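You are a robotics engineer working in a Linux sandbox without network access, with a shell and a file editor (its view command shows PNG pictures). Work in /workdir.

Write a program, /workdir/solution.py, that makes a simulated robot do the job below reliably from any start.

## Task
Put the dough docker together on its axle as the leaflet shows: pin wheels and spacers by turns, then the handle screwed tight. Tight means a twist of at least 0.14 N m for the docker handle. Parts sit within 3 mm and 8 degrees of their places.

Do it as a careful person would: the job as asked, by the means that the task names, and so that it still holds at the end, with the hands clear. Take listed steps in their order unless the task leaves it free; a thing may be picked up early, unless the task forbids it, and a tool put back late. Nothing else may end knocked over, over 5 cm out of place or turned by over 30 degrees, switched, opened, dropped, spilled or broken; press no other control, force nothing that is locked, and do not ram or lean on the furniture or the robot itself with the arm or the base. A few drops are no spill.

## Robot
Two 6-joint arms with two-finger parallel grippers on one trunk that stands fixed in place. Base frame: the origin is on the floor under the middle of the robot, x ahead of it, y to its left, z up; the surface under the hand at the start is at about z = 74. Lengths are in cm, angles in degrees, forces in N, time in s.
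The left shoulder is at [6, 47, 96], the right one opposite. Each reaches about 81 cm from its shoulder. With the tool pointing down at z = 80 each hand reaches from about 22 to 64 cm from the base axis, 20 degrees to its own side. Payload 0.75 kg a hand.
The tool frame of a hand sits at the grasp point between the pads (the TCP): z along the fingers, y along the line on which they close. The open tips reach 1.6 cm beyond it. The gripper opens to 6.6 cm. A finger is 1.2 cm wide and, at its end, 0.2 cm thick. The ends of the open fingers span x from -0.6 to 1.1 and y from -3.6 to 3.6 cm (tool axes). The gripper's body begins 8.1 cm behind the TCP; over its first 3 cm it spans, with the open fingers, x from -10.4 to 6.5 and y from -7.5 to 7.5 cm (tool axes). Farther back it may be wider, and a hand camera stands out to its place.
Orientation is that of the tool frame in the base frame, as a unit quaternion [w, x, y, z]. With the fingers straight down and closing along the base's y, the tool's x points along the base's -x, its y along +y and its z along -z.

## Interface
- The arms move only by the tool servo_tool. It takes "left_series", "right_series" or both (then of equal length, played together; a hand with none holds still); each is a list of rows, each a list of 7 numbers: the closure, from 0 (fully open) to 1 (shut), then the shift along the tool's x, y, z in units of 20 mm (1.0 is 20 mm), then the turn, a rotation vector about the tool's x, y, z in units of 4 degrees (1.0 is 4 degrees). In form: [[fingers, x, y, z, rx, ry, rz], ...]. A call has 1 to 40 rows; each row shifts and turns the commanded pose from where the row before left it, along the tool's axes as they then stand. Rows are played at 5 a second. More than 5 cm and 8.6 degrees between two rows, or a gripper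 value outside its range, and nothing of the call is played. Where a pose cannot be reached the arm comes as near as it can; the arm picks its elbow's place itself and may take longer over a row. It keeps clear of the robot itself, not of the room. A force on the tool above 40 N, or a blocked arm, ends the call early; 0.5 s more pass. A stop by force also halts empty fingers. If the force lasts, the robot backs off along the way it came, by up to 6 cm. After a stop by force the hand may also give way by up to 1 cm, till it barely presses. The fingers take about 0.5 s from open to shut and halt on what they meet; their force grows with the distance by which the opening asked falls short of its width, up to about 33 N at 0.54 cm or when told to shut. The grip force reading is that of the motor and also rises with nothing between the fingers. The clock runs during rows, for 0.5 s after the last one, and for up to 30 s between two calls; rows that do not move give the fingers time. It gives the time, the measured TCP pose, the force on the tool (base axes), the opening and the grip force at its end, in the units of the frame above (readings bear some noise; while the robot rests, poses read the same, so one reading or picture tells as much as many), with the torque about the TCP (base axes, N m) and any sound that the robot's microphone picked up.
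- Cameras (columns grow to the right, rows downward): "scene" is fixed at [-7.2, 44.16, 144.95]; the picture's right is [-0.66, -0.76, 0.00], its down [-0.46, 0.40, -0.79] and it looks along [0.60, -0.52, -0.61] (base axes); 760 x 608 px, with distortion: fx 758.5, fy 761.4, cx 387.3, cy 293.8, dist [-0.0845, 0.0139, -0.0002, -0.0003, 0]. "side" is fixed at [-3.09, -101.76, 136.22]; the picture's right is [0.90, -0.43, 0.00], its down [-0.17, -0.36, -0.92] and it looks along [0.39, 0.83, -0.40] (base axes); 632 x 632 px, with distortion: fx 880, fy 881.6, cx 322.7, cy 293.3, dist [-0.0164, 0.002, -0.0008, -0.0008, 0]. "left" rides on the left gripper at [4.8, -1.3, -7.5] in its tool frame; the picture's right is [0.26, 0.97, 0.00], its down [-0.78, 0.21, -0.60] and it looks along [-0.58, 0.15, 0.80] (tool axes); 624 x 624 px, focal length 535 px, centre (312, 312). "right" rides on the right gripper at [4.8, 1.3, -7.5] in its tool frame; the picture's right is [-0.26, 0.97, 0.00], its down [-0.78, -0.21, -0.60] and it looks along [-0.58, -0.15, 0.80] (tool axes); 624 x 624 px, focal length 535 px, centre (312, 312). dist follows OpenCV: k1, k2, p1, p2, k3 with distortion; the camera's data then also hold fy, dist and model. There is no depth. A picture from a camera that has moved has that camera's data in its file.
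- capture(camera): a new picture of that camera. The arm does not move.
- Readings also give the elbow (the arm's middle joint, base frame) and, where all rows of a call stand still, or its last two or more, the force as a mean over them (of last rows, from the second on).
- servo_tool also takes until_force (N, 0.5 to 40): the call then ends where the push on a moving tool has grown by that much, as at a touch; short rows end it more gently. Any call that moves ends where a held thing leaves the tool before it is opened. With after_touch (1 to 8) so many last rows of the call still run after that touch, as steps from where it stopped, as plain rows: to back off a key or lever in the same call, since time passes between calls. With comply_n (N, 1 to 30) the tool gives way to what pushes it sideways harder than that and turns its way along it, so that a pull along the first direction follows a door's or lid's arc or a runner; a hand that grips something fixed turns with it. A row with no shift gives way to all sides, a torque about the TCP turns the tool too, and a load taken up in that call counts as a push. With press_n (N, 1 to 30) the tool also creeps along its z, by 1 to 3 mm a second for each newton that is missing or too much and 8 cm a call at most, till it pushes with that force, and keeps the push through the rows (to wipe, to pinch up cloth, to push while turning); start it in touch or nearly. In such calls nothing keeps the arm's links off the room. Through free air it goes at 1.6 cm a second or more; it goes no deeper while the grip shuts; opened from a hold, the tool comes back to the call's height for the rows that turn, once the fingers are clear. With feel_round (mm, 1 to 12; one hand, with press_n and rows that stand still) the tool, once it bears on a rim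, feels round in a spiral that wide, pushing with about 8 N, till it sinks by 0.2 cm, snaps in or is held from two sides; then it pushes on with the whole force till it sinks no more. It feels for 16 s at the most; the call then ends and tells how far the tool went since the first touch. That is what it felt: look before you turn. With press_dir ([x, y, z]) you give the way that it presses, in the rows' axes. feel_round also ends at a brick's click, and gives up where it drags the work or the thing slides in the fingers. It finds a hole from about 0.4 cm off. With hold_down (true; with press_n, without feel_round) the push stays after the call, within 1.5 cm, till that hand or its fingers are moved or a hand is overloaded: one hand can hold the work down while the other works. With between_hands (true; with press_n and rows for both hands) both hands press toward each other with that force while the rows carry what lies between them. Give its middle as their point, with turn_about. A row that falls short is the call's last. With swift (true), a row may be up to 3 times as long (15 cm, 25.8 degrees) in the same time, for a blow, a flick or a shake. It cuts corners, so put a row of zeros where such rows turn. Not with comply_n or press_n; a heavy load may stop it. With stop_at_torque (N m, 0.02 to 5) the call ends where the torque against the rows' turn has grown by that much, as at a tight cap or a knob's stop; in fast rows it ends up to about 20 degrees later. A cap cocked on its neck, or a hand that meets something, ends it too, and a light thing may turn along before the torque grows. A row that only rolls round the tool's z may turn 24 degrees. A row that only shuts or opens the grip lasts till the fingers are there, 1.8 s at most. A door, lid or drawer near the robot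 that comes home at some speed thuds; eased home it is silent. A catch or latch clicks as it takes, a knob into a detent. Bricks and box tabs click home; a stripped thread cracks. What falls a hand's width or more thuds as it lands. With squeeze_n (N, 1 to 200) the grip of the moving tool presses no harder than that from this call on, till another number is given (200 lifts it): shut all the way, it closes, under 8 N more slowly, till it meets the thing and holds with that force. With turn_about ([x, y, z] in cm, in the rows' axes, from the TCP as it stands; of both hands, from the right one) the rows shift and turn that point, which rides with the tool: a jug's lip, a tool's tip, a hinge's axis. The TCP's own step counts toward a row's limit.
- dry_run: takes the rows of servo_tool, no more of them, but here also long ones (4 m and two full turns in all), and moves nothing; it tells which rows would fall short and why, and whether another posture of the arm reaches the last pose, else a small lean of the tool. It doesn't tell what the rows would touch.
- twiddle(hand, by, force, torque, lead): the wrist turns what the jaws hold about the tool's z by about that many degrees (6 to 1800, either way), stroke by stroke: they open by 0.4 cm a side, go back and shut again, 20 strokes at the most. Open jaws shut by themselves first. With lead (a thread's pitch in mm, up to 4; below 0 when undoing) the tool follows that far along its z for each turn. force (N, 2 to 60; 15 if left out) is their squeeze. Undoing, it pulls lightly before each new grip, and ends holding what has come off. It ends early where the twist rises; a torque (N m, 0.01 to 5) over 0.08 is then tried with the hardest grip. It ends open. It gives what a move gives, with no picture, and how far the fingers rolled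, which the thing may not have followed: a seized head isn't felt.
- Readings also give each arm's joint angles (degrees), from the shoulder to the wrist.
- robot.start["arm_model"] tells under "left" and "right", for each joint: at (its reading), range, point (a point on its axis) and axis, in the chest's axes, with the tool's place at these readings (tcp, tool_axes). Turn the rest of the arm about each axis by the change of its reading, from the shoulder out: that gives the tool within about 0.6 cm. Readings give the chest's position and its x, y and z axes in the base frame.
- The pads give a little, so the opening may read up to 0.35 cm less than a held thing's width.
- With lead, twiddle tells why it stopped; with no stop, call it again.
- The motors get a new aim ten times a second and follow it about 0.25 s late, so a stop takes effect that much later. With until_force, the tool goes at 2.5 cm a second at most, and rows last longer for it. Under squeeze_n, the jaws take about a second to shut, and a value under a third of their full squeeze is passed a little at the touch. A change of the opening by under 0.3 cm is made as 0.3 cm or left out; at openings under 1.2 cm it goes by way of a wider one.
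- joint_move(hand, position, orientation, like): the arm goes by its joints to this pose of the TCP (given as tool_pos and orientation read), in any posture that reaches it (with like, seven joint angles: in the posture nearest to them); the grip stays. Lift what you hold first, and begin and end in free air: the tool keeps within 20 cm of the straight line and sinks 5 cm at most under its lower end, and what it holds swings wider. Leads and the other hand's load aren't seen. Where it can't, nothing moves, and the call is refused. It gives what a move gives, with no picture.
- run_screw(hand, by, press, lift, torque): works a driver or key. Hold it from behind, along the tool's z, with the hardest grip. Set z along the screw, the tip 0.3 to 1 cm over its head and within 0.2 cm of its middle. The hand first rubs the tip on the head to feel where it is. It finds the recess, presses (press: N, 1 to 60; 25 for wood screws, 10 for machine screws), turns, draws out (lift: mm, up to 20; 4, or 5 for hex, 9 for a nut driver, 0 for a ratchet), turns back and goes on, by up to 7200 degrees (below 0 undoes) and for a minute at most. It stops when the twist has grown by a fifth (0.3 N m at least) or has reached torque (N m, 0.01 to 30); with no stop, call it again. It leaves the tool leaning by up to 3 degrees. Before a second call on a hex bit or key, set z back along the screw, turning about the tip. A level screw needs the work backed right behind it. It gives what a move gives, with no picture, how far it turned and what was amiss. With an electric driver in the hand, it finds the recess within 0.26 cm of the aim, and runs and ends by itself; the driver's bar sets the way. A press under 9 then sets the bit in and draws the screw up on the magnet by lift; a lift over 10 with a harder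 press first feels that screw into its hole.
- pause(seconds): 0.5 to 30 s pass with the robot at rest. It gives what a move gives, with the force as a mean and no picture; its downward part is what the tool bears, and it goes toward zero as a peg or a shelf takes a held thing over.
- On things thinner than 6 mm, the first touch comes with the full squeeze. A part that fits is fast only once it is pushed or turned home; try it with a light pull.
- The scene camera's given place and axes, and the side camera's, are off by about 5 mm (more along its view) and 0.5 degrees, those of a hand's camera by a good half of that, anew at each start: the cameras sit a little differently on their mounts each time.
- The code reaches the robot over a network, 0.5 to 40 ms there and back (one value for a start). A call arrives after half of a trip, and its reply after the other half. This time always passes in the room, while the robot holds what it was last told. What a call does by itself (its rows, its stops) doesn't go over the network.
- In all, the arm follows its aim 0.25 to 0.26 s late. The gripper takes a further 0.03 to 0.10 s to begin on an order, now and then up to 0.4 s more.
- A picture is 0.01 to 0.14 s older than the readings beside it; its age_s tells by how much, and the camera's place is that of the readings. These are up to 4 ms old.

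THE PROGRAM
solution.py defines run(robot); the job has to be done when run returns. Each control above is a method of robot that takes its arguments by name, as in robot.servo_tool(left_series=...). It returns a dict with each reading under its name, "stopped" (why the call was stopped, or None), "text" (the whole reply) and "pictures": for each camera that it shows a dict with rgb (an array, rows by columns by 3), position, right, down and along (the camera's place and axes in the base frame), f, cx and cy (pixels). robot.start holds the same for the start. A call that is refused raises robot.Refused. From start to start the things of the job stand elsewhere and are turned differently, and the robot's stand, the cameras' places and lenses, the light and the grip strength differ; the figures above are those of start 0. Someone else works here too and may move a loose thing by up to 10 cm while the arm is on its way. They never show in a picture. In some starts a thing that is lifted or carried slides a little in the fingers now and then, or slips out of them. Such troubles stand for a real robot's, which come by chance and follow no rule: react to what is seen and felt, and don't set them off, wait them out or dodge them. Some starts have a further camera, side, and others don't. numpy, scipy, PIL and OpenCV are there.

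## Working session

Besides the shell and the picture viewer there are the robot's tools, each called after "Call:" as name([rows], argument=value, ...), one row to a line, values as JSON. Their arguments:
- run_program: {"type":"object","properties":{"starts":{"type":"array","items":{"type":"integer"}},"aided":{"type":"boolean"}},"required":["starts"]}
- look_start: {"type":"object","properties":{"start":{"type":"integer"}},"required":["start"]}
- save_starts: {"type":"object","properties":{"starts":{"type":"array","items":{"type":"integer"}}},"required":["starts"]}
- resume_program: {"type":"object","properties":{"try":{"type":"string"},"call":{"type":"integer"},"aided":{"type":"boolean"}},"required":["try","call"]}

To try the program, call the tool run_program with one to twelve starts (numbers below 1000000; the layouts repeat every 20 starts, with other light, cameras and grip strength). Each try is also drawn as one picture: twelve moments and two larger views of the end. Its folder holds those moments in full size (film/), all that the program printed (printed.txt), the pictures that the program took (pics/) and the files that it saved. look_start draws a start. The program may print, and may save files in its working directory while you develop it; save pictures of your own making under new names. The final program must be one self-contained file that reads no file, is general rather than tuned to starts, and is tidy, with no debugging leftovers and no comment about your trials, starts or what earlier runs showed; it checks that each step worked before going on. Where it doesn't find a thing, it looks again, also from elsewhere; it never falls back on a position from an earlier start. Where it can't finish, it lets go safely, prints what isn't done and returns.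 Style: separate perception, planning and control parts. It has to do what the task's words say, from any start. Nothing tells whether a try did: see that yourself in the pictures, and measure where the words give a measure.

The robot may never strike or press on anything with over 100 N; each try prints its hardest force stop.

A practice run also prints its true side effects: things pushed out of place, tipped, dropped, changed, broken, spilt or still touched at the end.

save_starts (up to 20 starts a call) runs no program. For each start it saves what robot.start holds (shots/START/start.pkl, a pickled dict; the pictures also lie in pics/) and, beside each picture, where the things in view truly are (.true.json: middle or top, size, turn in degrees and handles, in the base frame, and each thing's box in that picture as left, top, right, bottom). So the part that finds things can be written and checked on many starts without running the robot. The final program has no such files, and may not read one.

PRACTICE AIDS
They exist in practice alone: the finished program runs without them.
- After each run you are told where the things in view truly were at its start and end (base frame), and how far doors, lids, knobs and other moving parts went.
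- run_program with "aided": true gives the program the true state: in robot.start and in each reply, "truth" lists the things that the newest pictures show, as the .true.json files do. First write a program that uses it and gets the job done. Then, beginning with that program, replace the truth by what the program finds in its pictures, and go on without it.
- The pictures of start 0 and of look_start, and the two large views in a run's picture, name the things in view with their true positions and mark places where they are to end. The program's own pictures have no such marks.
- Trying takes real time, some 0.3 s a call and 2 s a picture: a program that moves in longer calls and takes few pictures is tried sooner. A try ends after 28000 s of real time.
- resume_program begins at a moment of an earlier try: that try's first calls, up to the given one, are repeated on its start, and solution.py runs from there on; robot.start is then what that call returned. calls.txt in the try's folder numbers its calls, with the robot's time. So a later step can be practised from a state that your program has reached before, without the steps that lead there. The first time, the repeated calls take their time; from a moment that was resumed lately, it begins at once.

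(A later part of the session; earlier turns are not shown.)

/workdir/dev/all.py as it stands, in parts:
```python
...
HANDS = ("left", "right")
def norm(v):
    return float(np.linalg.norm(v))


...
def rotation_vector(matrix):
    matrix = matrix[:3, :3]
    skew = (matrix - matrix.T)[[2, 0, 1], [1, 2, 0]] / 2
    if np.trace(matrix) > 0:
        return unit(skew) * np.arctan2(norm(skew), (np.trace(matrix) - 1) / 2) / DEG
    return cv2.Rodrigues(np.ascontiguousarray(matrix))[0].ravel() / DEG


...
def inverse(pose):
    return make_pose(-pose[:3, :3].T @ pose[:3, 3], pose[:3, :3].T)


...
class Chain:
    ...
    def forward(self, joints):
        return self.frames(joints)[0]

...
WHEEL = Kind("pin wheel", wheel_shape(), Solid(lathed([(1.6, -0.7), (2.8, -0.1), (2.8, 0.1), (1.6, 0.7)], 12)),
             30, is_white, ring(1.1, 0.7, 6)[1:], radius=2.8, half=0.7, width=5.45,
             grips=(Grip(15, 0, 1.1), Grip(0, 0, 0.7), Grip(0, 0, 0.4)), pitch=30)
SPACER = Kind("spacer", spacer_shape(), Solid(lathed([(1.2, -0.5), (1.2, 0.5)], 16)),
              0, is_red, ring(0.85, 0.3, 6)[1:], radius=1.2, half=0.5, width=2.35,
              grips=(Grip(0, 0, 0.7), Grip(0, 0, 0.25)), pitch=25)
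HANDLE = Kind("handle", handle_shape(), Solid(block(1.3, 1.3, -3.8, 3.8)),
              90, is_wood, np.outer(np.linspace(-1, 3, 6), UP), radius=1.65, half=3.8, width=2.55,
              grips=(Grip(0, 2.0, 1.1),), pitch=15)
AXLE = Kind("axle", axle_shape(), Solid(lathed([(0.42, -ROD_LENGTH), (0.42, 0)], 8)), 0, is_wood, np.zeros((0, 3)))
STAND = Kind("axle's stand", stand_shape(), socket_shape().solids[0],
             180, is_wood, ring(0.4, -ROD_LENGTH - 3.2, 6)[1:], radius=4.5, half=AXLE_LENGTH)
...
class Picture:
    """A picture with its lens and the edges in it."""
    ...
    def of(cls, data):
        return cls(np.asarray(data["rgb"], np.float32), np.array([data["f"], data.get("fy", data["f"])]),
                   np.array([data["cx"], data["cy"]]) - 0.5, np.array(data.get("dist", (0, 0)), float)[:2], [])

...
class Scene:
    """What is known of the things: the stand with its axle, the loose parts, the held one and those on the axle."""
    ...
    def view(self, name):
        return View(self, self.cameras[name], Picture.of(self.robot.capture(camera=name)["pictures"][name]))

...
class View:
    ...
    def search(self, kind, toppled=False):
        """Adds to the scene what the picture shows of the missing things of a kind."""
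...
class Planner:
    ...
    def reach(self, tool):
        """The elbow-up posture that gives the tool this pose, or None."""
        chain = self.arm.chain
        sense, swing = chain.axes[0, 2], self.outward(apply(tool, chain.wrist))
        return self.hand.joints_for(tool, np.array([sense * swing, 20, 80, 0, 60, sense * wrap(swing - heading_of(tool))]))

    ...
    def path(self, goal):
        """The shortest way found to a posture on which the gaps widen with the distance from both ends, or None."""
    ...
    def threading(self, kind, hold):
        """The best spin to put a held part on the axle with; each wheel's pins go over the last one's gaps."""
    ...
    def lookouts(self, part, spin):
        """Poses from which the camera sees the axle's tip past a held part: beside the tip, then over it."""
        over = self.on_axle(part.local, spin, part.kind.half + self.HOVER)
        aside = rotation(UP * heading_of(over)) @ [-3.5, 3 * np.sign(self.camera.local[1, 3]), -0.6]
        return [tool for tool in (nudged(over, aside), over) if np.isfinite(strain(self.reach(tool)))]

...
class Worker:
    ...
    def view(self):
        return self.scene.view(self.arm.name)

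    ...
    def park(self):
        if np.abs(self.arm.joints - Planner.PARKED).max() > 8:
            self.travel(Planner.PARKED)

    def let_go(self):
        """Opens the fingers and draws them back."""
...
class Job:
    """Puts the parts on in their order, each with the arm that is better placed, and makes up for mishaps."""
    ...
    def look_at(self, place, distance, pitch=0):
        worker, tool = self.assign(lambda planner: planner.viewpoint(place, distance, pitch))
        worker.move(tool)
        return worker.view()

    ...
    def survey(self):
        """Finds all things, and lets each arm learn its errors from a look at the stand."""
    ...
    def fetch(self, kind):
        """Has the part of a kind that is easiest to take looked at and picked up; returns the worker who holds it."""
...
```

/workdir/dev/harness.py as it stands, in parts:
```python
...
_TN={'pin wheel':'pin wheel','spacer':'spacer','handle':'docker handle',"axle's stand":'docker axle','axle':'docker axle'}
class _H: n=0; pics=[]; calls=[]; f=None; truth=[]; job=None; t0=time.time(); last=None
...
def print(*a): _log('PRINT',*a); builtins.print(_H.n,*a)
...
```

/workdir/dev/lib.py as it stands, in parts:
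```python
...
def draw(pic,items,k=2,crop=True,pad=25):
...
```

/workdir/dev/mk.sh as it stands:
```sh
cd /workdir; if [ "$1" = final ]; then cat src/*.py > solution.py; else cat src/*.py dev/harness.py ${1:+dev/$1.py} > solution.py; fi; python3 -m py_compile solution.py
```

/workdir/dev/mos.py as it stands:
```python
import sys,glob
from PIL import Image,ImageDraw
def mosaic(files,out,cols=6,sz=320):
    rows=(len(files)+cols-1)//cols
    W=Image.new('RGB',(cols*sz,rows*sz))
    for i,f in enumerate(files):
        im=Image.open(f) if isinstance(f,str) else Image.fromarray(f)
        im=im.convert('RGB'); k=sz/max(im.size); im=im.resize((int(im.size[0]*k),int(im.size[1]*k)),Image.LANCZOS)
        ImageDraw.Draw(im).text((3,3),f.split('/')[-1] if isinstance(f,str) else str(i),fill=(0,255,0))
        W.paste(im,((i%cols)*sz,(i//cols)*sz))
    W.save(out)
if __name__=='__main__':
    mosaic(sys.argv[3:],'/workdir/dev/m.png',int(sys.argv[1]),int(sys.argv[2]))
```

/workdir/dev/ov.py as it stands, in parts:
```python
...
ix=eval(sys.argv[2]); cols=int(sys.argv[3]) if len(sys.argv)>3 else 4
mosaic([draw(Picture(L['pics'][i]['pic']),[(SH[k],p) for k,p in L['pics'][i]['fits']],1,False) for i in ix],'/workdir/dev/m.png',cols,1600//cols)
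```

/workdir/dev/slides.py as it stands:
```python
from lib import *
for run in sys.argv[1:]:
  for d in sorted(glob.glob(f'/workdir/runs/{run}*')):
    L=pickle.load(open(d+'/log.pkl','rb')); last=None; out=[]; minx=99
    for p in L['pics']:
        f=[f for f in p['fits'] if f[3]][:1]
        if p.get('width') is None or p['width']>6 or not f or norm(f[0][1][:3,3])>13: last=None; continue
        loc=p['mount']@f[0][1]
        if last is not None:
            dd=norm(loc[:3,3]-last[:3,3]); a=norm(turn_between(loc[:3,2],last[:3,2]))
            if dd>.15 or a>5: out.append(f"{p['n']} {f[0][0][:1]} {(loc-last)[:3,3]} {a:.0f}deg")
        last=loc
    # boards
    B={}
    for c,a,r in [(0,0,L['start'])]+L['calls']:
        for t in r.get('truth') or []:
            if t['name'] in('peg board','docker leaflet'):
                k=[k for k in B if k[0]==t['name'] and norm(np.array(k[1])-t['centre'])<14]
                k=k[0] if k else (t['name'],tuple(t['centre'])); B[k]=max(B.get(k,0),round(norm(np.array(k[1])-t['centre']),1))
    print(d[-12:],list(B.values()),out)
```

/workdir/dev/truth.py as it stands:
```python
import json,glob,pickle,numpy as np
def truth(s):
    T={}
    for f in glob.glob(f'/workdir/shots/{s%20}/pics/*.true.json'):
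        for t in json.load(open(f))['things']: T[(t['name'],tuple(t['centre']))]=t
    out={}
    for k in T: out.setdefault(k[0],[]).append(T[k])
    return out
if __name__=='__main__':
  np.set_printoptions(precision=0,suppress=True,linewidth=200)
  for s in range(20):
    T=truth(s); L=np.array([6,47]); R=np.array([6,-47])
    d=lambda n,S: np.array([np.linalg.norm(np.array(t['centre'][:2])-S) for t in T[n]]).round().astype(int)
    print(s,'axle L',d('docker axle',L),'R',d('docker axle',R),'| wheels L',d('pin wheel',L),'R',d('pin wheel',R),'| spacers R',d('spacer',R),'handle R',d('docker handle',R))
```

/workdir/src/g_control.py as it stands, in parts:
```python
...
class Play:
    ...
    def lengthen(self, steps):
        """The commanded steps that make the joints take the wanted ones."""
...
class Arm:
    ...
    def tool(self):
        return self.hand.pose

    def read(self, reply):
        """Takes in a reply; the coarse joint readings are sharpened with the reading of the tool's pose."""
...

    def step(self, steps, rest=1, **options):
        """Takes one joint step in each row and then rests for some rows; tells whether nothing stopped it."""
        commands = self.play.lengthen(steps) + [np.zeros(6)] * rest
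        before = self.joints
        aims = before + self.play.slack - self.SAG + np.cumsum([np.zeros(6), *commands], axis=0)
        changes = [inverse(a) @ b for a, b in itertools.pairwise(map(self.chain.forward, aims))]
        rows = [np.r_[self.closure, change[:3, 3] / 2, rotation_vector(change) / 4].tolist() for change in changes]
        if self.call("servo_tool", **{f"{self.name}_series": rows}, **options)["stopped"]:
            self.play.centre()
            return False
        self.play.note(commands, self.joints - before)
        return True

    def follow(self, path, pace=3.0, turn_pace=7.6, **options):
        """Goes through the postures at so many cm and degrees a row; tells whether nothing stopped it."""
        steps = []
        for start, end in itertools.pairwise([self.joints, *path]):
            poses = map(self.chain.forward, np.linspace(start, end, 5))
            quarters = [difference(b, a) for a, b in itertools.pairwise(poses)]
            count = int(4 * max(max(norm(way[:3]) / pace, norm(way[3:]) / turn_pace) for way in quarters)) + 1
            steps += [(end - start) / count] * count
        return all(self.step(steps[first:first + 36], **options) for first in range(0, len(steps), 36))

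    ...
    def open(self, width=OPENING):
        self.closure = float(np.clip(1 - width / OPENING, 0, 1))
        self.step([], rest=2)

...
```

```bash
cd /workdir
python3 - <<'E'
import re
p='/workdir/src/g_control.py'; s=open(p).read()
old=s[s.index('    def step(self'):s.index('        if self.call("servo_tool"')]
new='''    def rows(self, start, end):
        """The row from one commanded posture to the next, or several where one would be too long."""
        change = inverse(self.chain.forward(start)) @ self.chain.forward(end)
        shift, turn = change[:3, 3], rotation_vector(change)
        if norm(shift) > 4.8 or norm(turn) > 8.5:
            return self.rows(start, (start + end) / 2) + self.rows((start + end) / 2, end)
        return [np.r_[self.closure, shift / 2, turn / 4].tolist()]

    def step(self, steps, rest=1, **options):
        """Takes one joint step in each row and then rests for some rows; tells whether nothing stopped it."""
        commands = self.play.lengthen(steps) + [np.zeros(6)] * rest
        before = self.joints
        aims = before + self.play.slack - self.SAG + np.cumsum([np.zeros(6), *commands], axis=0)
        rows = [row for start, end in itertools.pairwise(aims) for row in self.rows(start, end)]
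'''
s=s.replace(old,new).replace('steps[first:first + 36], **options) for first in range(0, len(steps), 36)','steps[first:first + 33], **options) for first in range(0, len(steps), 33)')
open(p,'w').write(s)
E
cat > dev/y2.py <<'E'
def _run(robot):
    job=Job(robot); job.survey(); sc=job.scene; rng=np.random.default_rng(int(abs(robot.start['right_tool_pos'][1])*100))
    for kind in (SPACER,HANDLE,WHEEL,SPACER,WHEEL,SPACER,WHEEL,SPACER):
        try:
            w=job.fetch(kind); part=sc.held
            ch=w.planner.threading(kind,part.local); path=[w.arm.joints]+w.planner.path(w.planner.reach(w.planner.lookouts(part,ch.plan)[0]))
            f=rng.uniform(.1,1)*(len(path)-1); i=int(f); q=path[i]+(f-i)*(path[i+1]-path[i]); 
            call=w.arm.call
            def c2(control,**a):
                for r in a[w.arm.name+'_series'][-2:]: r[0]=0.0
                return call(control,**a)
            w.arm.call=c2; w.arm.follow(path[1:i+1]+[q],rest=0); del w.arm.call
            at=w.arm.tool[:3,3]; w.arm.open(); sc.held=None; robot.pause(seconds=3)
            before=[t['centre'] for t in robot.start['truth']]+getattr(_H,'old',[])
            sc.view('scene'); new=[t for t in _H.truth if t['name']==_TN[kind.name] and min(norm(np.array(t['centre'])-b) for b in before)>.7]
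            print('DROP',kind.name,at,[(t['centre'],t['tilt']) for t in new]); _H.old=getattr(_H,'old',[])+[t['centre'] for t in new]
            for t in new:
                if t['centre'][2]>70:
                    job.look_at(np.array(t['centre'])+[*rng.uniform(-6,6,2),0],32); job.look_at(np.array(t['centre']),21,15)
            Scene.missing=lambda s,k:0
        except Trouble as e:
            print('trouble',e); job.active.let_go()
    for w in job.workers: w.park()
    for c in sc.cameras:
        if c not in HANDS: sc.view(c)
E
sh dev/mk.sh y2
```

```text
(no output)
```

Call:
run_program(starts=[120,123,124,127,134,135,137,139], aided=true)

```text
start 120: the program ran to its end; ended at 262 s after 148 calls; force stops 0; side effects: dk wheel0 is still touched; picture: runs/016_start120/film.png
truly, at the start (base frame, cm): pin wheel middle [38.5, 14.0, 76.7], turned -96.0 degrees; spacer middle [48.1, -23.4, 76.5], turned -10.0 degrees; pin wheel middle [47.3, 13.2, 76.7], turned -85.0 degrees; spacer middle [46.6, -31.3, 76.5], turned -10.0 degrees; pin wheel middle [56.1, 12.3, 76.7], turned -74.0 degrees; spacer middle [55.4, -24.8, 76.5], turned -10.0 degrees; pin wheel middle [43.8, 22.8, 76.7], turned -63.0 degrees; spacer middle [54.0, -32.6, 76.5], turned -10.0 degrees; pin wheel middle [52.6, 21.9, 76.7], turned -52.0 degrees; docker handle middle [63.1, -30.2, 79.8], turned -100.0 degrees; docker axle middle [50.5, -5.5, 84.9], turned -90.0 degrees; peg board middle [47.8, 17.8, 75.4], turned -96.0 degrees; peg board middle [55.2, -28.8, 75.4], turned -100.0 degrees
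truly, at the end (base frame, cm): spacer middle [48.0, -23.4, 76.5], turned -11.0 degrees; pin wheel middle [43.3, 5.8, 74.7], turned -134.0 degrees; spacer middle [47.9, -27.2, 75.7], turned -25.0 degrees; pin wheel middle [56.0, 12.3, 76.7], turned -76.0 degrees; spacer middle [50.5, -16.2, 75.1], turned 36.0 degrees; pin wheel middle [43.8, 22.7, 76.7], turned -63.0 degrees; spacer middle [43.7, -5.9, 74.5], turned 168.0 degrees; pin wheel middle [52.5, 21.9, 76.7], turned -52.0 degrees; docker handle middle [42.8, -8.5, 75.3], turned -133.0 degrees; peg board middle [55.2, -28.8, 75.4], turned -101.0 degrees; peg board middle [47.7, 17.7, 75.4], turned -96.0 degrees
23 DROP spacer [ 48.57 -10.79  98.16] [([50.5, -16.2, 75.1], 90)]
41 DROP handle [ 45.57  -5.67 105.92] [([42.9, -8.5, 75.3], 90)]
63 DROP pin wheel [ 45.61  -5.8  100.25] [([11.9, 1.7, 14.7], 0)]
76 DROP spacer [45.16 -5.73 98.28] [([43.7, -5.9, 74.5], 0)]
98 DROP pin wheel [56.42 12.2  84.72] []
112 DROP spacer [ 48.17 -22.84  85.58] [([47.9, -27.2, 75.7], 0)]
138 DROP pin wheel [46.43  2.92 92.57] [([43.3, 5.8, 74.7], 0)]
142 trouble a place is out of both arms' reach

start 123: the program crashed; ended at 57 s after 20 calls; force stops 0; side effects: dk spacer2 is still touched; picture: runs/016_start123/film.png
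truly, at the start (base frame, cm): pin wheel middle [28.7, 16.7, 76.7], turned -111.0 degrees; spacer middle [33.5, -21.0, 76.5], turned -12.0 degrees; pin wheel middle [36.9, 13.5, 76.7], turned -100.0 degrees; spacer middle [31.9, -28.9, 76.5], turned -12.0 degrees; pin wheel middle [45.1, 10.3, 76.7], turned -89.0 degrees; spacer middle [40.9, -22.5, 76.5], turned -12.0 degrees; pin wheel middle [36.2, 23.7, 76.7], turned -78.0 degrees; spacer middle [39.2, -30.4, 76.5], turned -12.0 degrees; pin wheel middle [44.4, 20.5, 76.7], turned -67.0 degrees; docker handle middle [48.4, -28.2, 79.8], turned -102.0 degrees; docker axle middle [40.5, -5.5, 84.9], turned -90.0 degrees; peg board middle [38.6, 17.8, 75.4], turned -111.0 degrees; peg board middle [40.5, -26.6, 75.4], turned -102.0 degrees
truly, at the end (base frame, cm): pin wheel middle [28.7, 16.7, 76.7], turned -111.0 degrees; spacer middle [33.5, -21.1, 76.5], turned -12.0 degrees; pin wheel middle [36.9, 13.5, 76.7], turned -100.0 degrees; spacer middle [31.9, -28.9, 76.5], turned -12.0 degrees; pin wheel middle [45.1, 10.3, 76.7], turned -89.0 degrees; spacer middle [40.8, -22.7, 79.0], turned -12.0 degrees; pin wheel middle [36.2, 23.7, 76.7], turned -78.0 degrees; spacer middle [39.2, -30.4, 76.5], turned -12.0 degrees; pin wheel middle [44.4, 20.5, 76.7], turned -67.0 degrees; docker handle middle [48.4, -28.2, 79.8], turned -102.0 degrees; peg board middle [40.5, -26.6, 75.4], turned -102.0 degrees; docker axle middle [40.5, -5.5, 84.9], turned -90.0 degrees; docker leaflet middle [71.5, -1.4, 87.3], turned -75.0 degrees; peg board middle [38.6, 17.8, 75.4], turned -111.0 degrees
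Traceback (most recent call last):
  File "solution.py", line 1658, in run
    try: _run(_Spy(robot))
         ~~~~^^^^^^^^^^^^^
  File "solution.py", line 1668, in _run
    ch=w.planner.threading(kind,part.local); path=[w.arm.joints]+w.planner.path(w.planner.reach(w.planner.lookouts(part,ch.plan)[0]))
                                                                                                                        ^^^^^^^
AttributeError: 'NoneType' object has no attribute 'plan'

start 124: the program ran to its end; ended at 290 s after 134 calls; force stops 0; side effects: none; picture: runs/016_start124/film.png
truly, at the start (base frame, cm): pin wheel middle [29.2, 12.1, 76.7], turned -83.0 degrees; spacer middle [36.7, -15.2, 76.5], turned -4.0 degrees; pin wheel middle [37.9, 13.2, 76.7], turned -72.0 degrees; spacer middle [36.2, -23.2, 76.5], turned -4.0 degrees; pin wheel middle [46.6, 14.2, 76.7], turned -61.0 degrees; spacer middle [44.2, -15.7, 76.5], turned -4.0 degrees; pin wheel middle [32.4, 21.8, 76.7], turned -50.0 degrees; spacer middle [43.7, -23.7, 76.5], turned -4.0 degrees; pin wheel middle [41.2, 22.8, 76.7], turned -39.0 degrees; docker handle middle [52.5, -20.2, 79.8], turned -94.0 degrees; docker axle middle [40.5, -0.5, 84.9], turned -90.0 degrees; peg board middle [37.4, 17.7, 75.4], turned -83.0 degrees; peg board middle [44.5, -19.7, 75.4], turned -94.0 degrees
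truly, at the end (base frame, cm): pin wheel middle [29.1, 11.9, 76.7], turned -86.0 degrees; spacer middle [33.2, -7.2, 74.5], turned -4.0 degrees; pin wheel middle [38.0, 13.1, 76.7], turned -72.0 degrees; spacer middle [41.4, -18.0, 76.3], turned 145.0 degrees; pin wheel middle [23.7, 6.9, 75.0], turned -148.0 degrees; spacer middle [44.2, -15.7, 76.5], turned -4.0 degrees; pin wheel middle [32.4, 21.6, 76.7], turned -50.0 degrees; spacer middle [43.5, -23.7, 76.5], turned -2.0 degrees; pin wheel middle [41.1, 22.7, 76.7], turned -39.0 degrees; docker handle middle [47.2, -26.7, 76.5], turned -142.0 degrees; peg board middle [44.4, -19.7, 75.4], turned -94.0 degrees; peg board middle [37.3, 17.6, 75.4], turned -83.0 degrees
23 DROP spacer [36.05 -1.82 99.29] [([33.2, -7.2, 74.5], 0)]
41 DROP handle [ 50.65 -22.01  96.68] [([47.2, -26.7, 76.5], 90)]
59 DROP pin wheel [29.52 10.9  87.  ] []
62 trouble the spacer is no longer where it was
82 DROP pin wheel [37.82 12.57 84.51] []
95 DROP spacer [ 44.38 -23.82  82.87] []
109 DROP pin wheel [ 36.02   0.59 102.13] [([23.7, 6.9, 75.0], 11)]
127 DROP spacer [ 37.04 -18.91  81.74] [([41.4, -18.0, 76.3], 90)]

start 127: the program crashed; ended at 130 s after 59 calls; force stops 0; side effects: dk spacer3 is still touched; picture: runs/016_start127/film.png
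truly, at the start (base frame, cm): pin wheel middle [32.5, 9.7, 76.7], turned -63.0 degrees; spacer middle [29.3, -26.6, 76.5], turned 15.0 degrees; pin wheel middle [40.3, 13.7, 76.7], turned -52.0 degrees; spacer middle [31.4, -34.4, 76.5], turned 15.0 degrees; pin wheel middle [48.1, 17.7, 76.7], turned -41.0 degrees; spacer middle [36.6, -24.7, 76.5], turned 15.0 degrees; pin wheel middle [32.2, 19.8, 76.7], turned -30.0 degrees; spacer middle [38.7, -32.4, 76.5], turned 15.0 degrees; pin wheel middle [40.0, 23.9, 76.7], turned -19.0 degrees; docker handle middle [45.8, -26.3, 79.8], turned -75.0 degrees; docker axle middle [35.5, -5.5, 84.9], turned -90.0 degrees; peg board middle [38.2, 17.8, 75.4], turned -63.0 degrees; peg board middle [38.1, -28.4, 75.4], turned -75.0 degrees; docker leaflet middle [65.8, -4.5, 87.3], turned -89.0 degrees
truly, at the end (base frame, cm): pin wheel middle [32.4, 9.4, 76.7], turned -61.0 degrees; spacer middle [29.3, -26.6, 76.5], turned 15.0 degrees; pin wheel middle [40.2, 13.6, 76.7], turned -52.0 degrees; spacer middle [31.4, -34.4, 76.5], turned 15.0 degrees; pin wheel middle [48.0, 17.6, 76.7], turned -41.0 degrees; spacer middle [36.6, -24.7, 76.5], turned 14.0 degrees; pin wheel middle [32.1, 19.7, 76.7], turned -30.0 degrees; spacer middle [38.6, -32.5, 79.1], turned 15.0 degrees; pin wheel middle [39.9, 23.7, 76.7], turned -19.0 degrees; docker handle middle [45.8, -26.5, 79.8], turned -75.0 degrees; peg board middle [38.1, -28.4, 75.4], turned -75.0 degrees; docker axle middle [35.5, -5.5, 84.9], turned -90.0 degrees; docker leaflet middle [65.8, -4.5, 87.3], turned -89.0 degrees; peg board middle [38.1, 17.6, 75.4], turned -63.0 degrees
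22 DROP spacer [ 37.22 -25.09  83.73] []
35 DROP handle [ 45.74 -26.85  88.  ] []
48 DROP pin wheel [31.93  8.78 86.38] []
Traceback (most recent call last):
  File "solution.py", line 1658, in run
    try: _run(_Spy(robot))
         ~~~~^^^^^^^^^^^^^
  File "solution.py", line 1668, in _run
    ch=w.planner.threading(kind,part.local); path=[w.arm.joints]+w.planner.path(w.planner.reach(w.planner.lookouts(part,ch.plan)[0]))
                                                                                                                        ^^^^^^^
AttributeError: 'NoneType' object has no attribute 'plan'

start 134: the program crashed; ended at 57 s after 20 calls; force stops 0; side effects: dk spacer2 is still touched; picture: runs/016_start134/film.png
truly, at the start (base frame, cm): pin wheel middle [34.4, -4.2, 76.7], turned -98.0 degrees; spacer middle [39.4, -35.8, 76.5], turned -16.0 degrees; pin wheel middle [43.1, -5.4, 76.7], turned -87.0 degrees; spacer middle [37.2, -43.5, 76.5], turned -16.0 degrees; pin wheel middle [51.8, -6.7, 76.7], turned -76.0 degrees; spacer middle [46.6, -37.9, 76.5], turned -16.0 degrees; pin wheel middle [40.0, 4.3, 76.7], turned -65.0 degrees; spacer middle [44.4, -45.6, 76.5], turned -16.0 degrees; pin wheel middle [48.7, 3.1, 76.7], turned -54.0 degrees; docker handle middle [53.7, -44.1, 79.8], turned -106.0 degrees; docker axle middle [45.5, -20.5, 84.9], turned -90.0 degrees; peg board middle [43.7, -0.9, 75.4], turned -98.0 degrees; peg board middle [46.0, -41.9, 75.4], turned -106.0 degrees
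truly, at the end (base frame, cm): pin wheel middle [34.4, -4.2, 76.7], turned -98.0 degrees; spacer middle [39.4, -35.9, 76.5], turned -16.0 degrees; pin wheel middle [43.1, -5.4, 76.7], turned -87.0 degrees; spacer middle [37.2, -43.5, 76.5], turned -16.0 degrees; pin wheel middle [51.8, -6.7, 76.7], turned -76.0 degrees; spacer middle [46.6, -37.9, 78.9], turned -2.0 degrees; pin wheel middle [40.0, 4.3, 76.7], turned -65.0 degrees; spacer middle [44.4, -45.6, 76.5], turned -16.0 degrees; pin wheel middle [48.7, 3.1, 76.7], turned -54.0 degrees; docker handle middle [53.7, -44.1, 79.8], turned -106.0 degrees; peg board middle [46.0, -41.9, 75.4], turned -106.0 degrees; docker axle middle [45.5, -20.5, 84.9], turned -90.0 degrees; docker leaflet middle [77.0, -15.7, 87.3], turned -83.0 degrees; peg board middle [43.7, -0.9, 75.4], turned -98.0 degrees
Traceback (most recent call last):
  File "solution.py", line 1658, in run
    try: _run(_Spy(robot))
         ~~~~^^^^^^^^^^^^^
  File "solution.py", line 1668, in _run
    ch=w.planner.threading(kind,part.local); path=[w.arm.joints]+w.planner.path(w.planner.reach(w.planner.lookouts(part,ch.plan)[0]))
                                                                                                                        ^^^^^^^
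AttributeError: 'NoneType' object has no attribute 'plan'

start 135: the program crashed; ended at 55 s after 19 calls; force stops 0; side effects: dk spacer2 is still touched; picture: runs/016_start135/film.png
truly, at the start (base frame, cm): pin wheel middle [31.2, 3.5, 76.7], turned -82.0 degrees; spacer middle [38.3, -27.4, 76.5], turned -10.0 degrees; pin wheel middle [39.9, 4.8, 76.7], turned -71.0 degrees; spacer middle [36.9, -35.3, 76.5], turned -10.0 degrees; pin wheel middle [48.6, 6.1, 76.7], turned -60.0 degrees; spacer middle [45.7, -28.8, 76.5], turned -10.0 degrees; pin wheel middle [34.2, 13.3, 76.7], turned -49.0 degrees; spacer middle [44.3, -36.6, 76.5], turned -10.0 degrees; pin wheel middle [42.9, 14.6, 76.7], turned -38.0 degrees; docker handle middle [53.4, -34.2, 79.8], turned -100.0 degrees; docker axle middle [45.5, -15.5, 84.9], turned -90.0 degrees; peg board middle [39.2, 9.4, 75.4], turned -82.0 degrees; peg board middle [45.5, -32.8, 75.4], turned -100.0 degrees
truly, at the end (base frame, cm): pin wheel middle [31.2, 3.5, 76.7], turned -82.0 degrees; spacer middle [38.3, -27.4, 76.5], turned -10.0 degrees; pin wheel middle [39.9, 4.8, 76.7], turned -71.0 degrees; spacer middle [36.9, -35.3, 76.5], turned -10.0 degrees; pin wheel middle [48.6, 6.1, 76.7], turned -60.0 degrees; spacer middle [45.7, -28.7, 79.1], turned -9.0 degrees; pin wheel middle [34.2, 13.3, 76.7], turned -49.0 degrees; spacer middle [44.3, -36.6, 76.5], turned -10.0 degrees; pin wheel middle [42.9, 14.6, 76.7], turned -38.0 degrees; docker handle middle [53.4, -34.2, 79.8], turned -100.0 degrees; peg board middle [45.5, -32.8, 75.4], turned -100.0 degrees; docker axle middle [45.5, -15.5, 84.9], turned -90.0 degrees; docker leaflet middle [73.6, -28.4, 87.3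], turned -98.0 degrees; peg board middle [39.2, 9.4, 75.4], turned -82.0 degrees
Traceback (most recent call last):
  File "solution.py", line 1658, in run
    try: _run(_Spy(robot))
         ~~~~^^^^^^^^^^^^^
  File "solution.py", line 1668, in _run
    ch=w.planner.threading(kind,part.local); path=[w.arm.joints]+w.planner.path(w.planner.reach(w.planner.lookouts(part,ch.plan)[0]))
                                                                                                                        ^^^^^^^
AttributeError: 'NoneType' object has no attribute 'plan'

start 137: the program ran to its end; ended at 312 s after 164 calls; force stops 0; side effects: none; picture: runs/016_start137/film.png
truly, at the start (base frame, cm): pin wheel middle [40.9, 4.0, 76.7], turned -75.0 degrees; spacer middle [35.0, -28.3, 76.5], turned 23.0 degrees; pin wheel middle [49.4, 6.3, 76.7], turned -64.0 degrees; spacer middle [38.1, -35.7, 76.5], turned 23.0 degrees; pin wheel middle [57.9, 8.6, 76.7], turned -53.0 degrees; spacer middle [41.9, -25.5, 76.5], turned 23.0 degrees; pin wheel middle [42.8, 14.0, 76.7], turned -42.0 degrees; spacer middle [45.0, -32.9, 76.5], turned 23.0 degrees; pin wheel middle [51.3, 16.3, 76.7], turned -31.0 degrees; docker handle middle [51.3, -25.9, 79.8], turned -67.0 degrees; docker axle middle [45.5, -10.5, 84.9], turned -90.0 degrees; peg board middle [48.2, 10.7, 75.4], turned -75.0 degrees; peg board middle [43.9, -29.0, 75.4], turned -67.0 degrees
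truly, at the end (base frame, cm): pin wheel middle [38.8, 0.1, 75.9], turned -76.0 degrees; spacer middle [34.8, -28.4, 76.5], turned 34.0 degrees; pin wheel middle [46.4, 1.2, 75.9], turned -93.0 degrees; spacer middle [31.4, -42.7, 74.5], turned -6.0 degrees; pin wheel middle [57.8, 8.2, 76.7], turned -52.0 degrees; spacer middle [43.2, -22.5, 75.7], turned -161.0 degrees; pin wheel middle [39.6, 2.0, 77.2], turned -61.0 degrees; spacer middle [45.0, -32.9, 76.5], turned 28.0 degrees; pin wheel middle [51.1, 15.8, 76.7], turned -30.0 degrees; docker handle middle [40.2, -17.2, 75.3], turned 104.0 degrees; peg board middle [43.8, -29.0, 75.4], turned -67.0 degrees
23 trouble the spacer cannot be made out in the fingers
39 DROP handle [ 44.43 -19.24 104.18] [([44.2, -22.6, 79.0], 0)]
60 DROP pin wheel [46.1  -2.29 98.57] [([45.7, 1.8, 75.9], 0)]
80 DROP spacer [ 43.31 -18.83  87.96] [([43.3, -22.5, 75.7], 180)]
105 DROP pin wheel [37.85 -2.24 98.34] [([38.8, 0.1, 75.9], 0), ([46.4, 1.2, 75.9], 0), ([42.6, 13.3, 76.7], 0)]
129 trouble the spacer cannot be made out in the fingers
145 DROP pin wheel [41.04 -1.27 98.76] [([39.6, 2.0, 77.2], 11)]
158 trouble the spacer cannot be made out in the fingers

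start 139: the program crashed; ended at 72 s after 21 calls; force stops 0; side effects: dk spacer2 is still touched; picture: runs/016_start139/film.png
truly, at the start (base frame, cm): pin wheel middle [37.1, 5.1, 76.7], turned -84.0 degrees; spacer middle [31.2, -34.0, 76.5], turned 15.0 degrees; pin wheel middle [45.9, 6.1, 76.7], turned -73.0 degrees; spacer middle [33.2, -41.8, 76.5], turned 15.0 degrees; pin wheel middle [54.6, 7.1, 76.7], turned -62.0 degrees; spacer middle [38.5, -32.2, 76.5], turned 15.0 degrees; pin wheel middle [40.5, 14.8, 76.7], turned -51.0 degrees; spacer middle [40.5, -39.9, 76.5], turned 15.0 degrees; pin wheel middle [49.2, 15.8, 76.7], turned -40.0 degrees; docker handle middle [47.7, -33.9, 79.8], turned -75.0 degrees; docker axle middle [40.5, -10.5, 84.9], turned -90.0 degrees; peg board middle [45.4, 10.7, 75.4], turned -84.0 degrees; peg board middle [40.0, -35.9, 75.4], turned -75.0 degrees; docker leaflet middle [73.1, -14.3, 87.3], turned -85.0 degrees
truly, at the end (base frame, cm): pin wheel middle [37.1, 5.1, 76.7], turned -84.0 degrees; spacer middle [31.1, -34.2, 76.5], turned 15.0 degrees; pin wheel middle [45.9, 6.1, 76.7], turned -73.0 degrees; spacer middle [33.1, -41.9, 76.5], turned 15.0 degrees; pin wheel middle [54.6, 7.1, 76.7], turned -62.0 degrees; spacer middle [38.5, -32.4, 79.1], turned 15.0 degrees; pin wheel middle [40.5, 14.8, 76.7], turned -51.0 degrees; spacer middle [40.4, -40.0, 76.5], turned 15.0 degrees; pin wheel middle [49.2, 15.8, 76.7], turned -40.0 degrees; docker handle middle [47.6, -34.0, 79.8], turned -75.0 degrees; peg board middle [39.9, -36.0, 75.4], turned -75.0 degrees; docker axle middle [40.5, -10.5, 84.9], turned -90.0 degrees; docker leaflet middle [73.1, -14.3, 87.3], turned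 -85.0 degrees; peg board middle [45.4, 10.7, 75.4], turned -84.0 degrees
Traceback (most recent call last):
  File "solution.py", line 1658, in run
    try: _run(_Spy(robot))
         ~~~~^^^^^^^^^^^^^
  File "solution.py", line 1668, in _run
    ch=w.planner.threading(kind,part.local); path=[w.arm.joints]+w.planner.path(w.planner.reach(w.planner.lookouts(part,ch.plan)[0]))
                                                                                                                        ^^^^^^^
AttributeError: 'NoneType' object has no attribute 'plan'
```

```bash
cd /workdir && for s in 123 134 135 139; do grep -B3 -m1 Traceback runs/016_start$s/log.txt | cut -c1-170; done; grep -E "held" runs/016_start137/log.txt | cut -c1-170; grep -h "spacer held" runs/014*/log.txt | awk '{print $6}' | sort | awk '{a[NR]=$1}END{print NR,a[1],a[2],a[3],a[int(NR/10)],a[int(NR/2)]}'; awk '$1>=59&&$1<=63' runs/016_start124/log.txt | cut -c1-170
```

```text
18    shut 2.3
19    glide True [-0.03 -0.05 -0.04  0.14 -0.01 -0.65] F [ 0.9  0.2 -3.3] w 2.3
20    see right spacer held 0.89 sh 0.84 sur 1 [ 40.74 -22.54  78.85] lean 0.2 yaw -2.0 TRUE [40.8, -22.7, 79.0] -12.0 0
20 Traceback (most recent call last):
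18    shut 2.21
19    glide True [-0.11  0.03 -0.07  0.37  0.01 -0.79] F [ 0.3  0.  -3. ] w 2.23
20    see right spacer held 0.92 sh 0.78 sur 0 [ 46.71 -37.52  78.81] lean 0.6 yaw -1.9 TRUE [46.6, -37.9, 78.9] -2.0 1
20 Traceback (most recent call last):
17    shut 2.16
18    glide True [-0.02  0.01  0.05  0.17 -0.04 -0.1 ] F [ 0.5  0.7 -1.6] w 2.16
19    see right spacer held 0.93 sh 0.79 sur 3 [ 46.   -28.16  78.89] lean 0.8 yaw -0.1 TRUE [45.7, -28.7, 79.1] -9.0 1
19 Traceback (most recent call last):
19    shut 2.2
20    glide True [ 0.1  -0.09  0.12 -0.21  0.03 -0.67] F [ 0.2  0.2 -2.1] w 2.2
21    see right spacer held 0.91 sh 0.78 sur 3 [ 38.63 -32.23  78.94] lean 0.6 yaw -0.6 TRUE [38.5, -32.4, 79.1] 15.0 0
21 Traceback (most recent call last):
23    NOT right spacer held 0.74 sh 0.91 sur -1 [ 45.28 -32.97  78.74] lean 0.3 yaw 1.4 TRUE [44.8, -32.9, 78.9] 23.0 1
23    NOT right spacer held 0.75 sh 0.91 sur -1 [ 45.28 -32.97  78.74] lean 0.3 yaw 1.4 TRUE [44.8, -32.9, 78.9] 23.0 1
35    see right handle held 0.65 sh 1.00 sur 1 [ 51.82 -26.07  81.76] lean 0.7 yaw 21.6 TRUE [51.3, -25.9, 82.0] -67.0 0
56    see right pin wheel held 0.71 sh 0.97 sur 3 [50.19  5.8  78.01] lean 1.2 yaw 23.9 TRUE [49.3, 6.0, 78.2] -65.0 1
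76    see right spacer held 0.72 sh 0.91 sur 3 [ 42.28 -25.54  79.  ] lean 2.5 yaw -0.0 TRUE [41.8, -25.5, 79.1] 22.0 0
101    see right pin wheel held 0.79 sh 0.97 sur 3 [41.85  2.99 77.66] lean 1.8 yaw 14.9 TRUE [41.0, 3.0, 77.8] -75.0 2
129    NOT right spacer held 0.73 sh 0.91 sur -1 [ 35.54 -28.29  79.15] lean 0.5 yaw 0.4 TRUE [35.1, -28.3, 79.3] 22.0 0
129    NOT right spacer held 0.74 sh 0.90 sur -1 [ 35.54 -28.29  79.15] lean 0.5 yaw 0.4 TRUE [35.1, -28.3, 79.3] 22.0 0
141    see right pin wheel held 0.73 sh 0.98 sur 1 [43.46 13.26 78.7 ] lean 0.3 yaw 18.2 TRUE [42.6, 13.2, 78.5] -41.0 1
158    NOT right spacer held 0.72 sh 0.94 sur -1 [ 38.41 -35.68  79.06] lean 0.5 yaw 0.4 TRUE [38.0, -35.7, 79.2] 23.0 0
158    NOT right spacer held 0.73 sh 0.94 sur -1 [ 38.41 -35.68  79.06] lean 0.5 yaw 0.4 TRUE [38.0, -35.7, 79.2] 23.0 0
192 0.65 0.65 0.66 0.70 0.79
59 PRINT DROP pin wheel [29.52 10.9  87.  ] []
59    path right [[29, 9, 96], [34, -47, 104]] [  0. -28. 123.   0.  65.   0.]
60    path left [[29, -1, 89], [33, -9, 86]] [64. 54. 42.  3. 73.  1.]
62    see left spacer loose 0.87 sh 1.00 sur 0 [ 44.2  -23.67  76.14] lean 1.2 yaw -0.0 TRUE [43.6, -23.6, 76.5] -4.0 0
62    see left spacer loose 0.91 sh 1.00 sur 0 [ 36.66 -23.25  76.15] lean 0.6 yaw 0.0 TRUE [36.2, -23.1, 76.5] -4.0 0
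62    NOT left spacer loose 0.41 sh 1.00 sur -1 [ 36.97 -14.69  75.71] lean 0.1 yaw -0.0 TRUE [44.2, -15.7, 76.5] -4.0 0
62 PRINT trouble the spacer is no longer where it was
```

```bash
cd /workdir/dev && cat >> lib.py <<'E'

def runpics(run):
    """log + list of pics with rgb loaded lazily via p['file']"""
    d=f'/workdir/runs/{run}'; L=pickle.load(open(d+'/log.pkl','rb'))
    F=[f for f in sorted(glob.glob(d+'/pics/*.png'),key=lambda f:int(f.split('/')[-1].split('_')[0])) if '/000_' not in f]
    assert len(F)==len(L['pics']),(len(F),len(L['pics']))
    for p,f in zip(L['pics'],F): p['file']=f; p['truth']=L['calls'][p['n']-1][2].get('truth')
    return L,{p['n']:p for p in L['pics']}
def picof(p): return Picture.of(dict(p['data'],rgb=cv2.imread(p['file'])[...,::-1].copy()))
E
cat > show.py <<'E'
from lib import *
K={k.name:k for k in(WHEEL,SPACER,HANDLE,AXLE,STAND)}; ims=[]
for a in sys.argv[3:]:
    run,ns=a.split(':'); L,P=runpics(run.replace('_','_start'))
    for n in eval(ns+','):
        p=P[abs(n)]; ims.append(draw(picof(p),[(K[f[0]].shape,f[1]) for f in p['fits']],crop=n>0))
mosaic(ims,'/workdir/dev/m.png',int(sys.argv[1]),int(sys.argv[2]))
E
export OMP_NUM_THREADS=1 OPENBLAS_NUM_THREADS=1; python3 show.py 3 420 016_123:20 016_134:20 016_135:19 016_137:23,129,158
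```

```text
(no output)
```

View /workdir/dev/m.png

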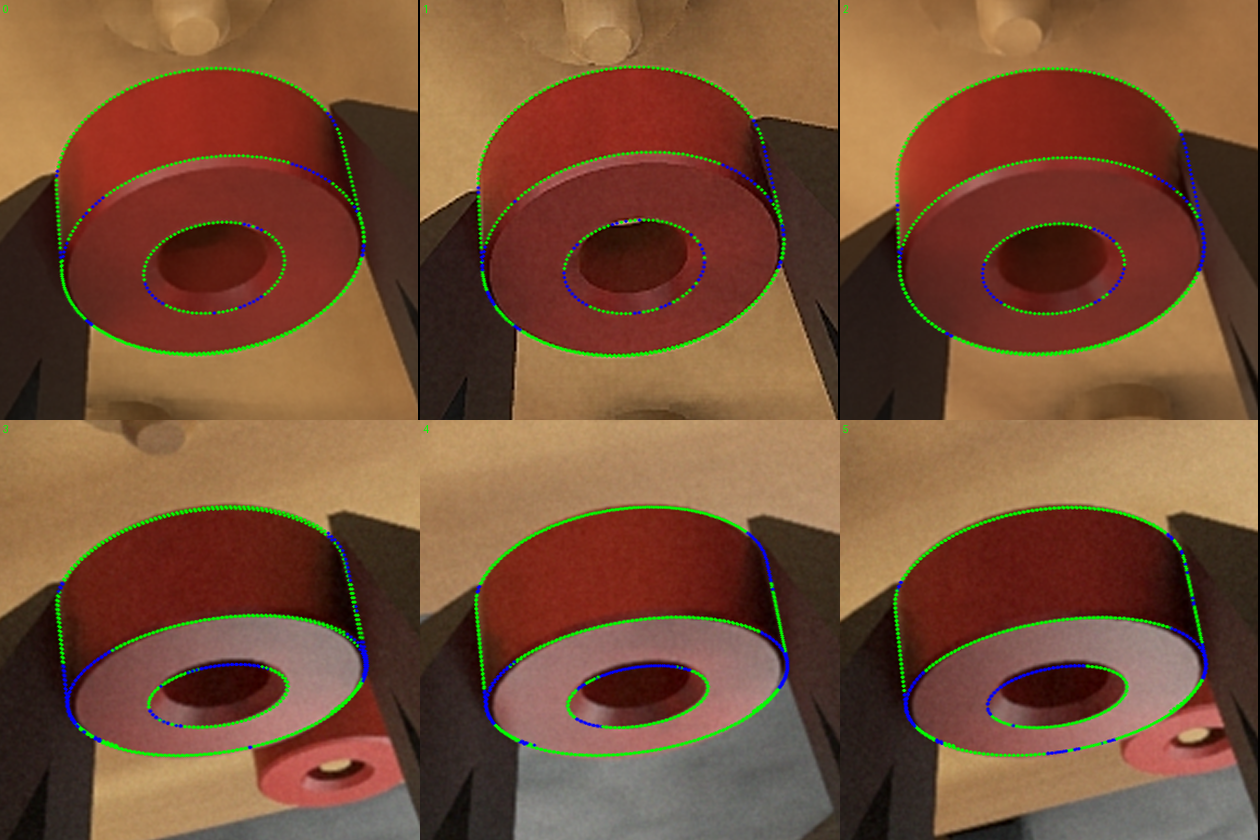

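```bash
cd /workdir && grep -h "PICK" runs/01[146]*/log.txt | python3 -c "
import sys,re,numpy as np,collections
D=collections.defaultdict(list)
for l in sys.stdin:
    m=re.search(r'PICK (\w+) ([a-z ]+) \[(.*)\] lean (\S+).*pitch (\S+) turn (\S+)',l); D[m[2]].append((float(m[3].split()[2]),float(m[4]),float(m[5]),abs(float(m[6]))))
for k,v in D.items(): print(k,len(v),np.percentile(v,[0,5,50,95,100],axis=0).T.round(2).tolist())
"
python3 - <<'E'
import glob,re,collections,numpy as np
D=collections.defaultdict(list)
for f in glob.glob('/workdir/runs/01[146]*/log.txt'):
    for l in open(f):
        m=re.search(r'(see|NOT) (left|right) ([a-z \']+) (held|loose|fixed) (\S+) sh (\S+)',l)
        if m and float(m[5])!=0: D[m[3],m[4],m[1]].append(float(m[5]))
for k in sorted(D): print(k,len(D[k]),np.percentile(D[k],[0,2,10,50,90,100]).round(2))
E
cd dev; export OMP_NUM_THREADS=1 OPENBLAS_NUM_THREADS=1; python3 - <<'E'
from lib import *
ims=[]
for run,ns in (('016_start120',(23,41,138)),('016_start124',(41,109,127)),('016_start137',(145,))):
    L,P=runpics(run); N=sorted(P)
    for n in ns:
        i=N.index(n); print(run,N[i+1:i+3]); ims+=[P[k]['file'] for k in N[i+1:i+3]]
mosaic(ims,'m.png',5,300)
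E
```

```text
pin wheel 79 [[76.4, 76.52, 76.65, 76.8, 76.91], [0.0, 0.1, 0.2, 0.51, 1.4], [15.0, 22.0, 30.0, 40.0, 45.0], [0.0, 1.0, 13.0, 76.5, 98.0]]
spacer 72 [[76.13, 76.26, 76.39, 76.55, 76.74], [0.1, 0.2, 0.55, 0.99, 1.6], [8.0, 8.0, 15.0, 30.0, 35.0], [2.0, 7.65, 65.5, 94.0, 99.0]]
handle 17 [[79.54, 79.55, 79.68, 79.84, 79.94], [0.1, 0.18, 0.4, 0.82, 1.3], [8.0, 8.0, 15.0, 22.0, 22.0], [0.0, 1.6, 23.0, 40.2, 41.0]]
('axle', 'fixed', 'NOT') 8 [0.15 0.18 0.28 0.4  0.46 0.46]
('axle', 'fixed', 'see') 314 [0.51 0.59 0.67 0.8  0.92 1.03]
("axle's stand", 'fixed', 'see') 65 [0.56 0.66 0.7  0.78 0.84 0.89]
('handle', 'fixed', 'see') 35 [0.75 0.76 0.82 0.89 0.95 1.07]
('handle', 'held', 'see') 62 [0.64 0.64 0.68 0.77 0.84 0.87]
('handle', 'loose', 'see') 98 [0.55 0.59 0.67 0.76 0.85 0.92]
('pin wheel', 'fixed', 'see') 370 [0.56 0.62 0.69 0.79 0.87 0.98]
('pin wheel', 'held', 'see') 295 [0.62 0.64 0.66 0.73 0.78 0.84]
('pin wheel', 'loose', 'NOT') 2 [0.08 0.08 0.08 0.08 0.09 0.09]
('pin wheel', 'loose', 'see') 319 [0.61 0.69 0.74 0.81 0.88 0.92]
('spacer', 'fixed', 'NOT') 6 [0.21 0.21 0.22 0.3  0.34 0.34]
('spacer', 'fixed', 'see') 55 [0.83 0.85 0.88 0.92 0.96 1.02]
('spacer', 'held', 'NOT') 6 [0.72 0.72 0.72 0.74 0.74 0.75]
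('spacer', 'held', 'see') 237 [0.65 0.66 0.71 0.8  0.89 0.97]
('spacer', 'loose', 'NOT') 5 [0.08 0.08 0.08 0.33 0.39 0.41]
('spacer', 'loose', 'see') 245 [0.71 0.79 0.84 0.92 0.98 1.03]
016_start120 [25, 27]
016_start120 [43, 45]
016_start120 [140, 142]
016_start124 [43, 45]
016_start124 [111, 113]
016_start124 [129, 131]
016_start137 [147, 149]
```

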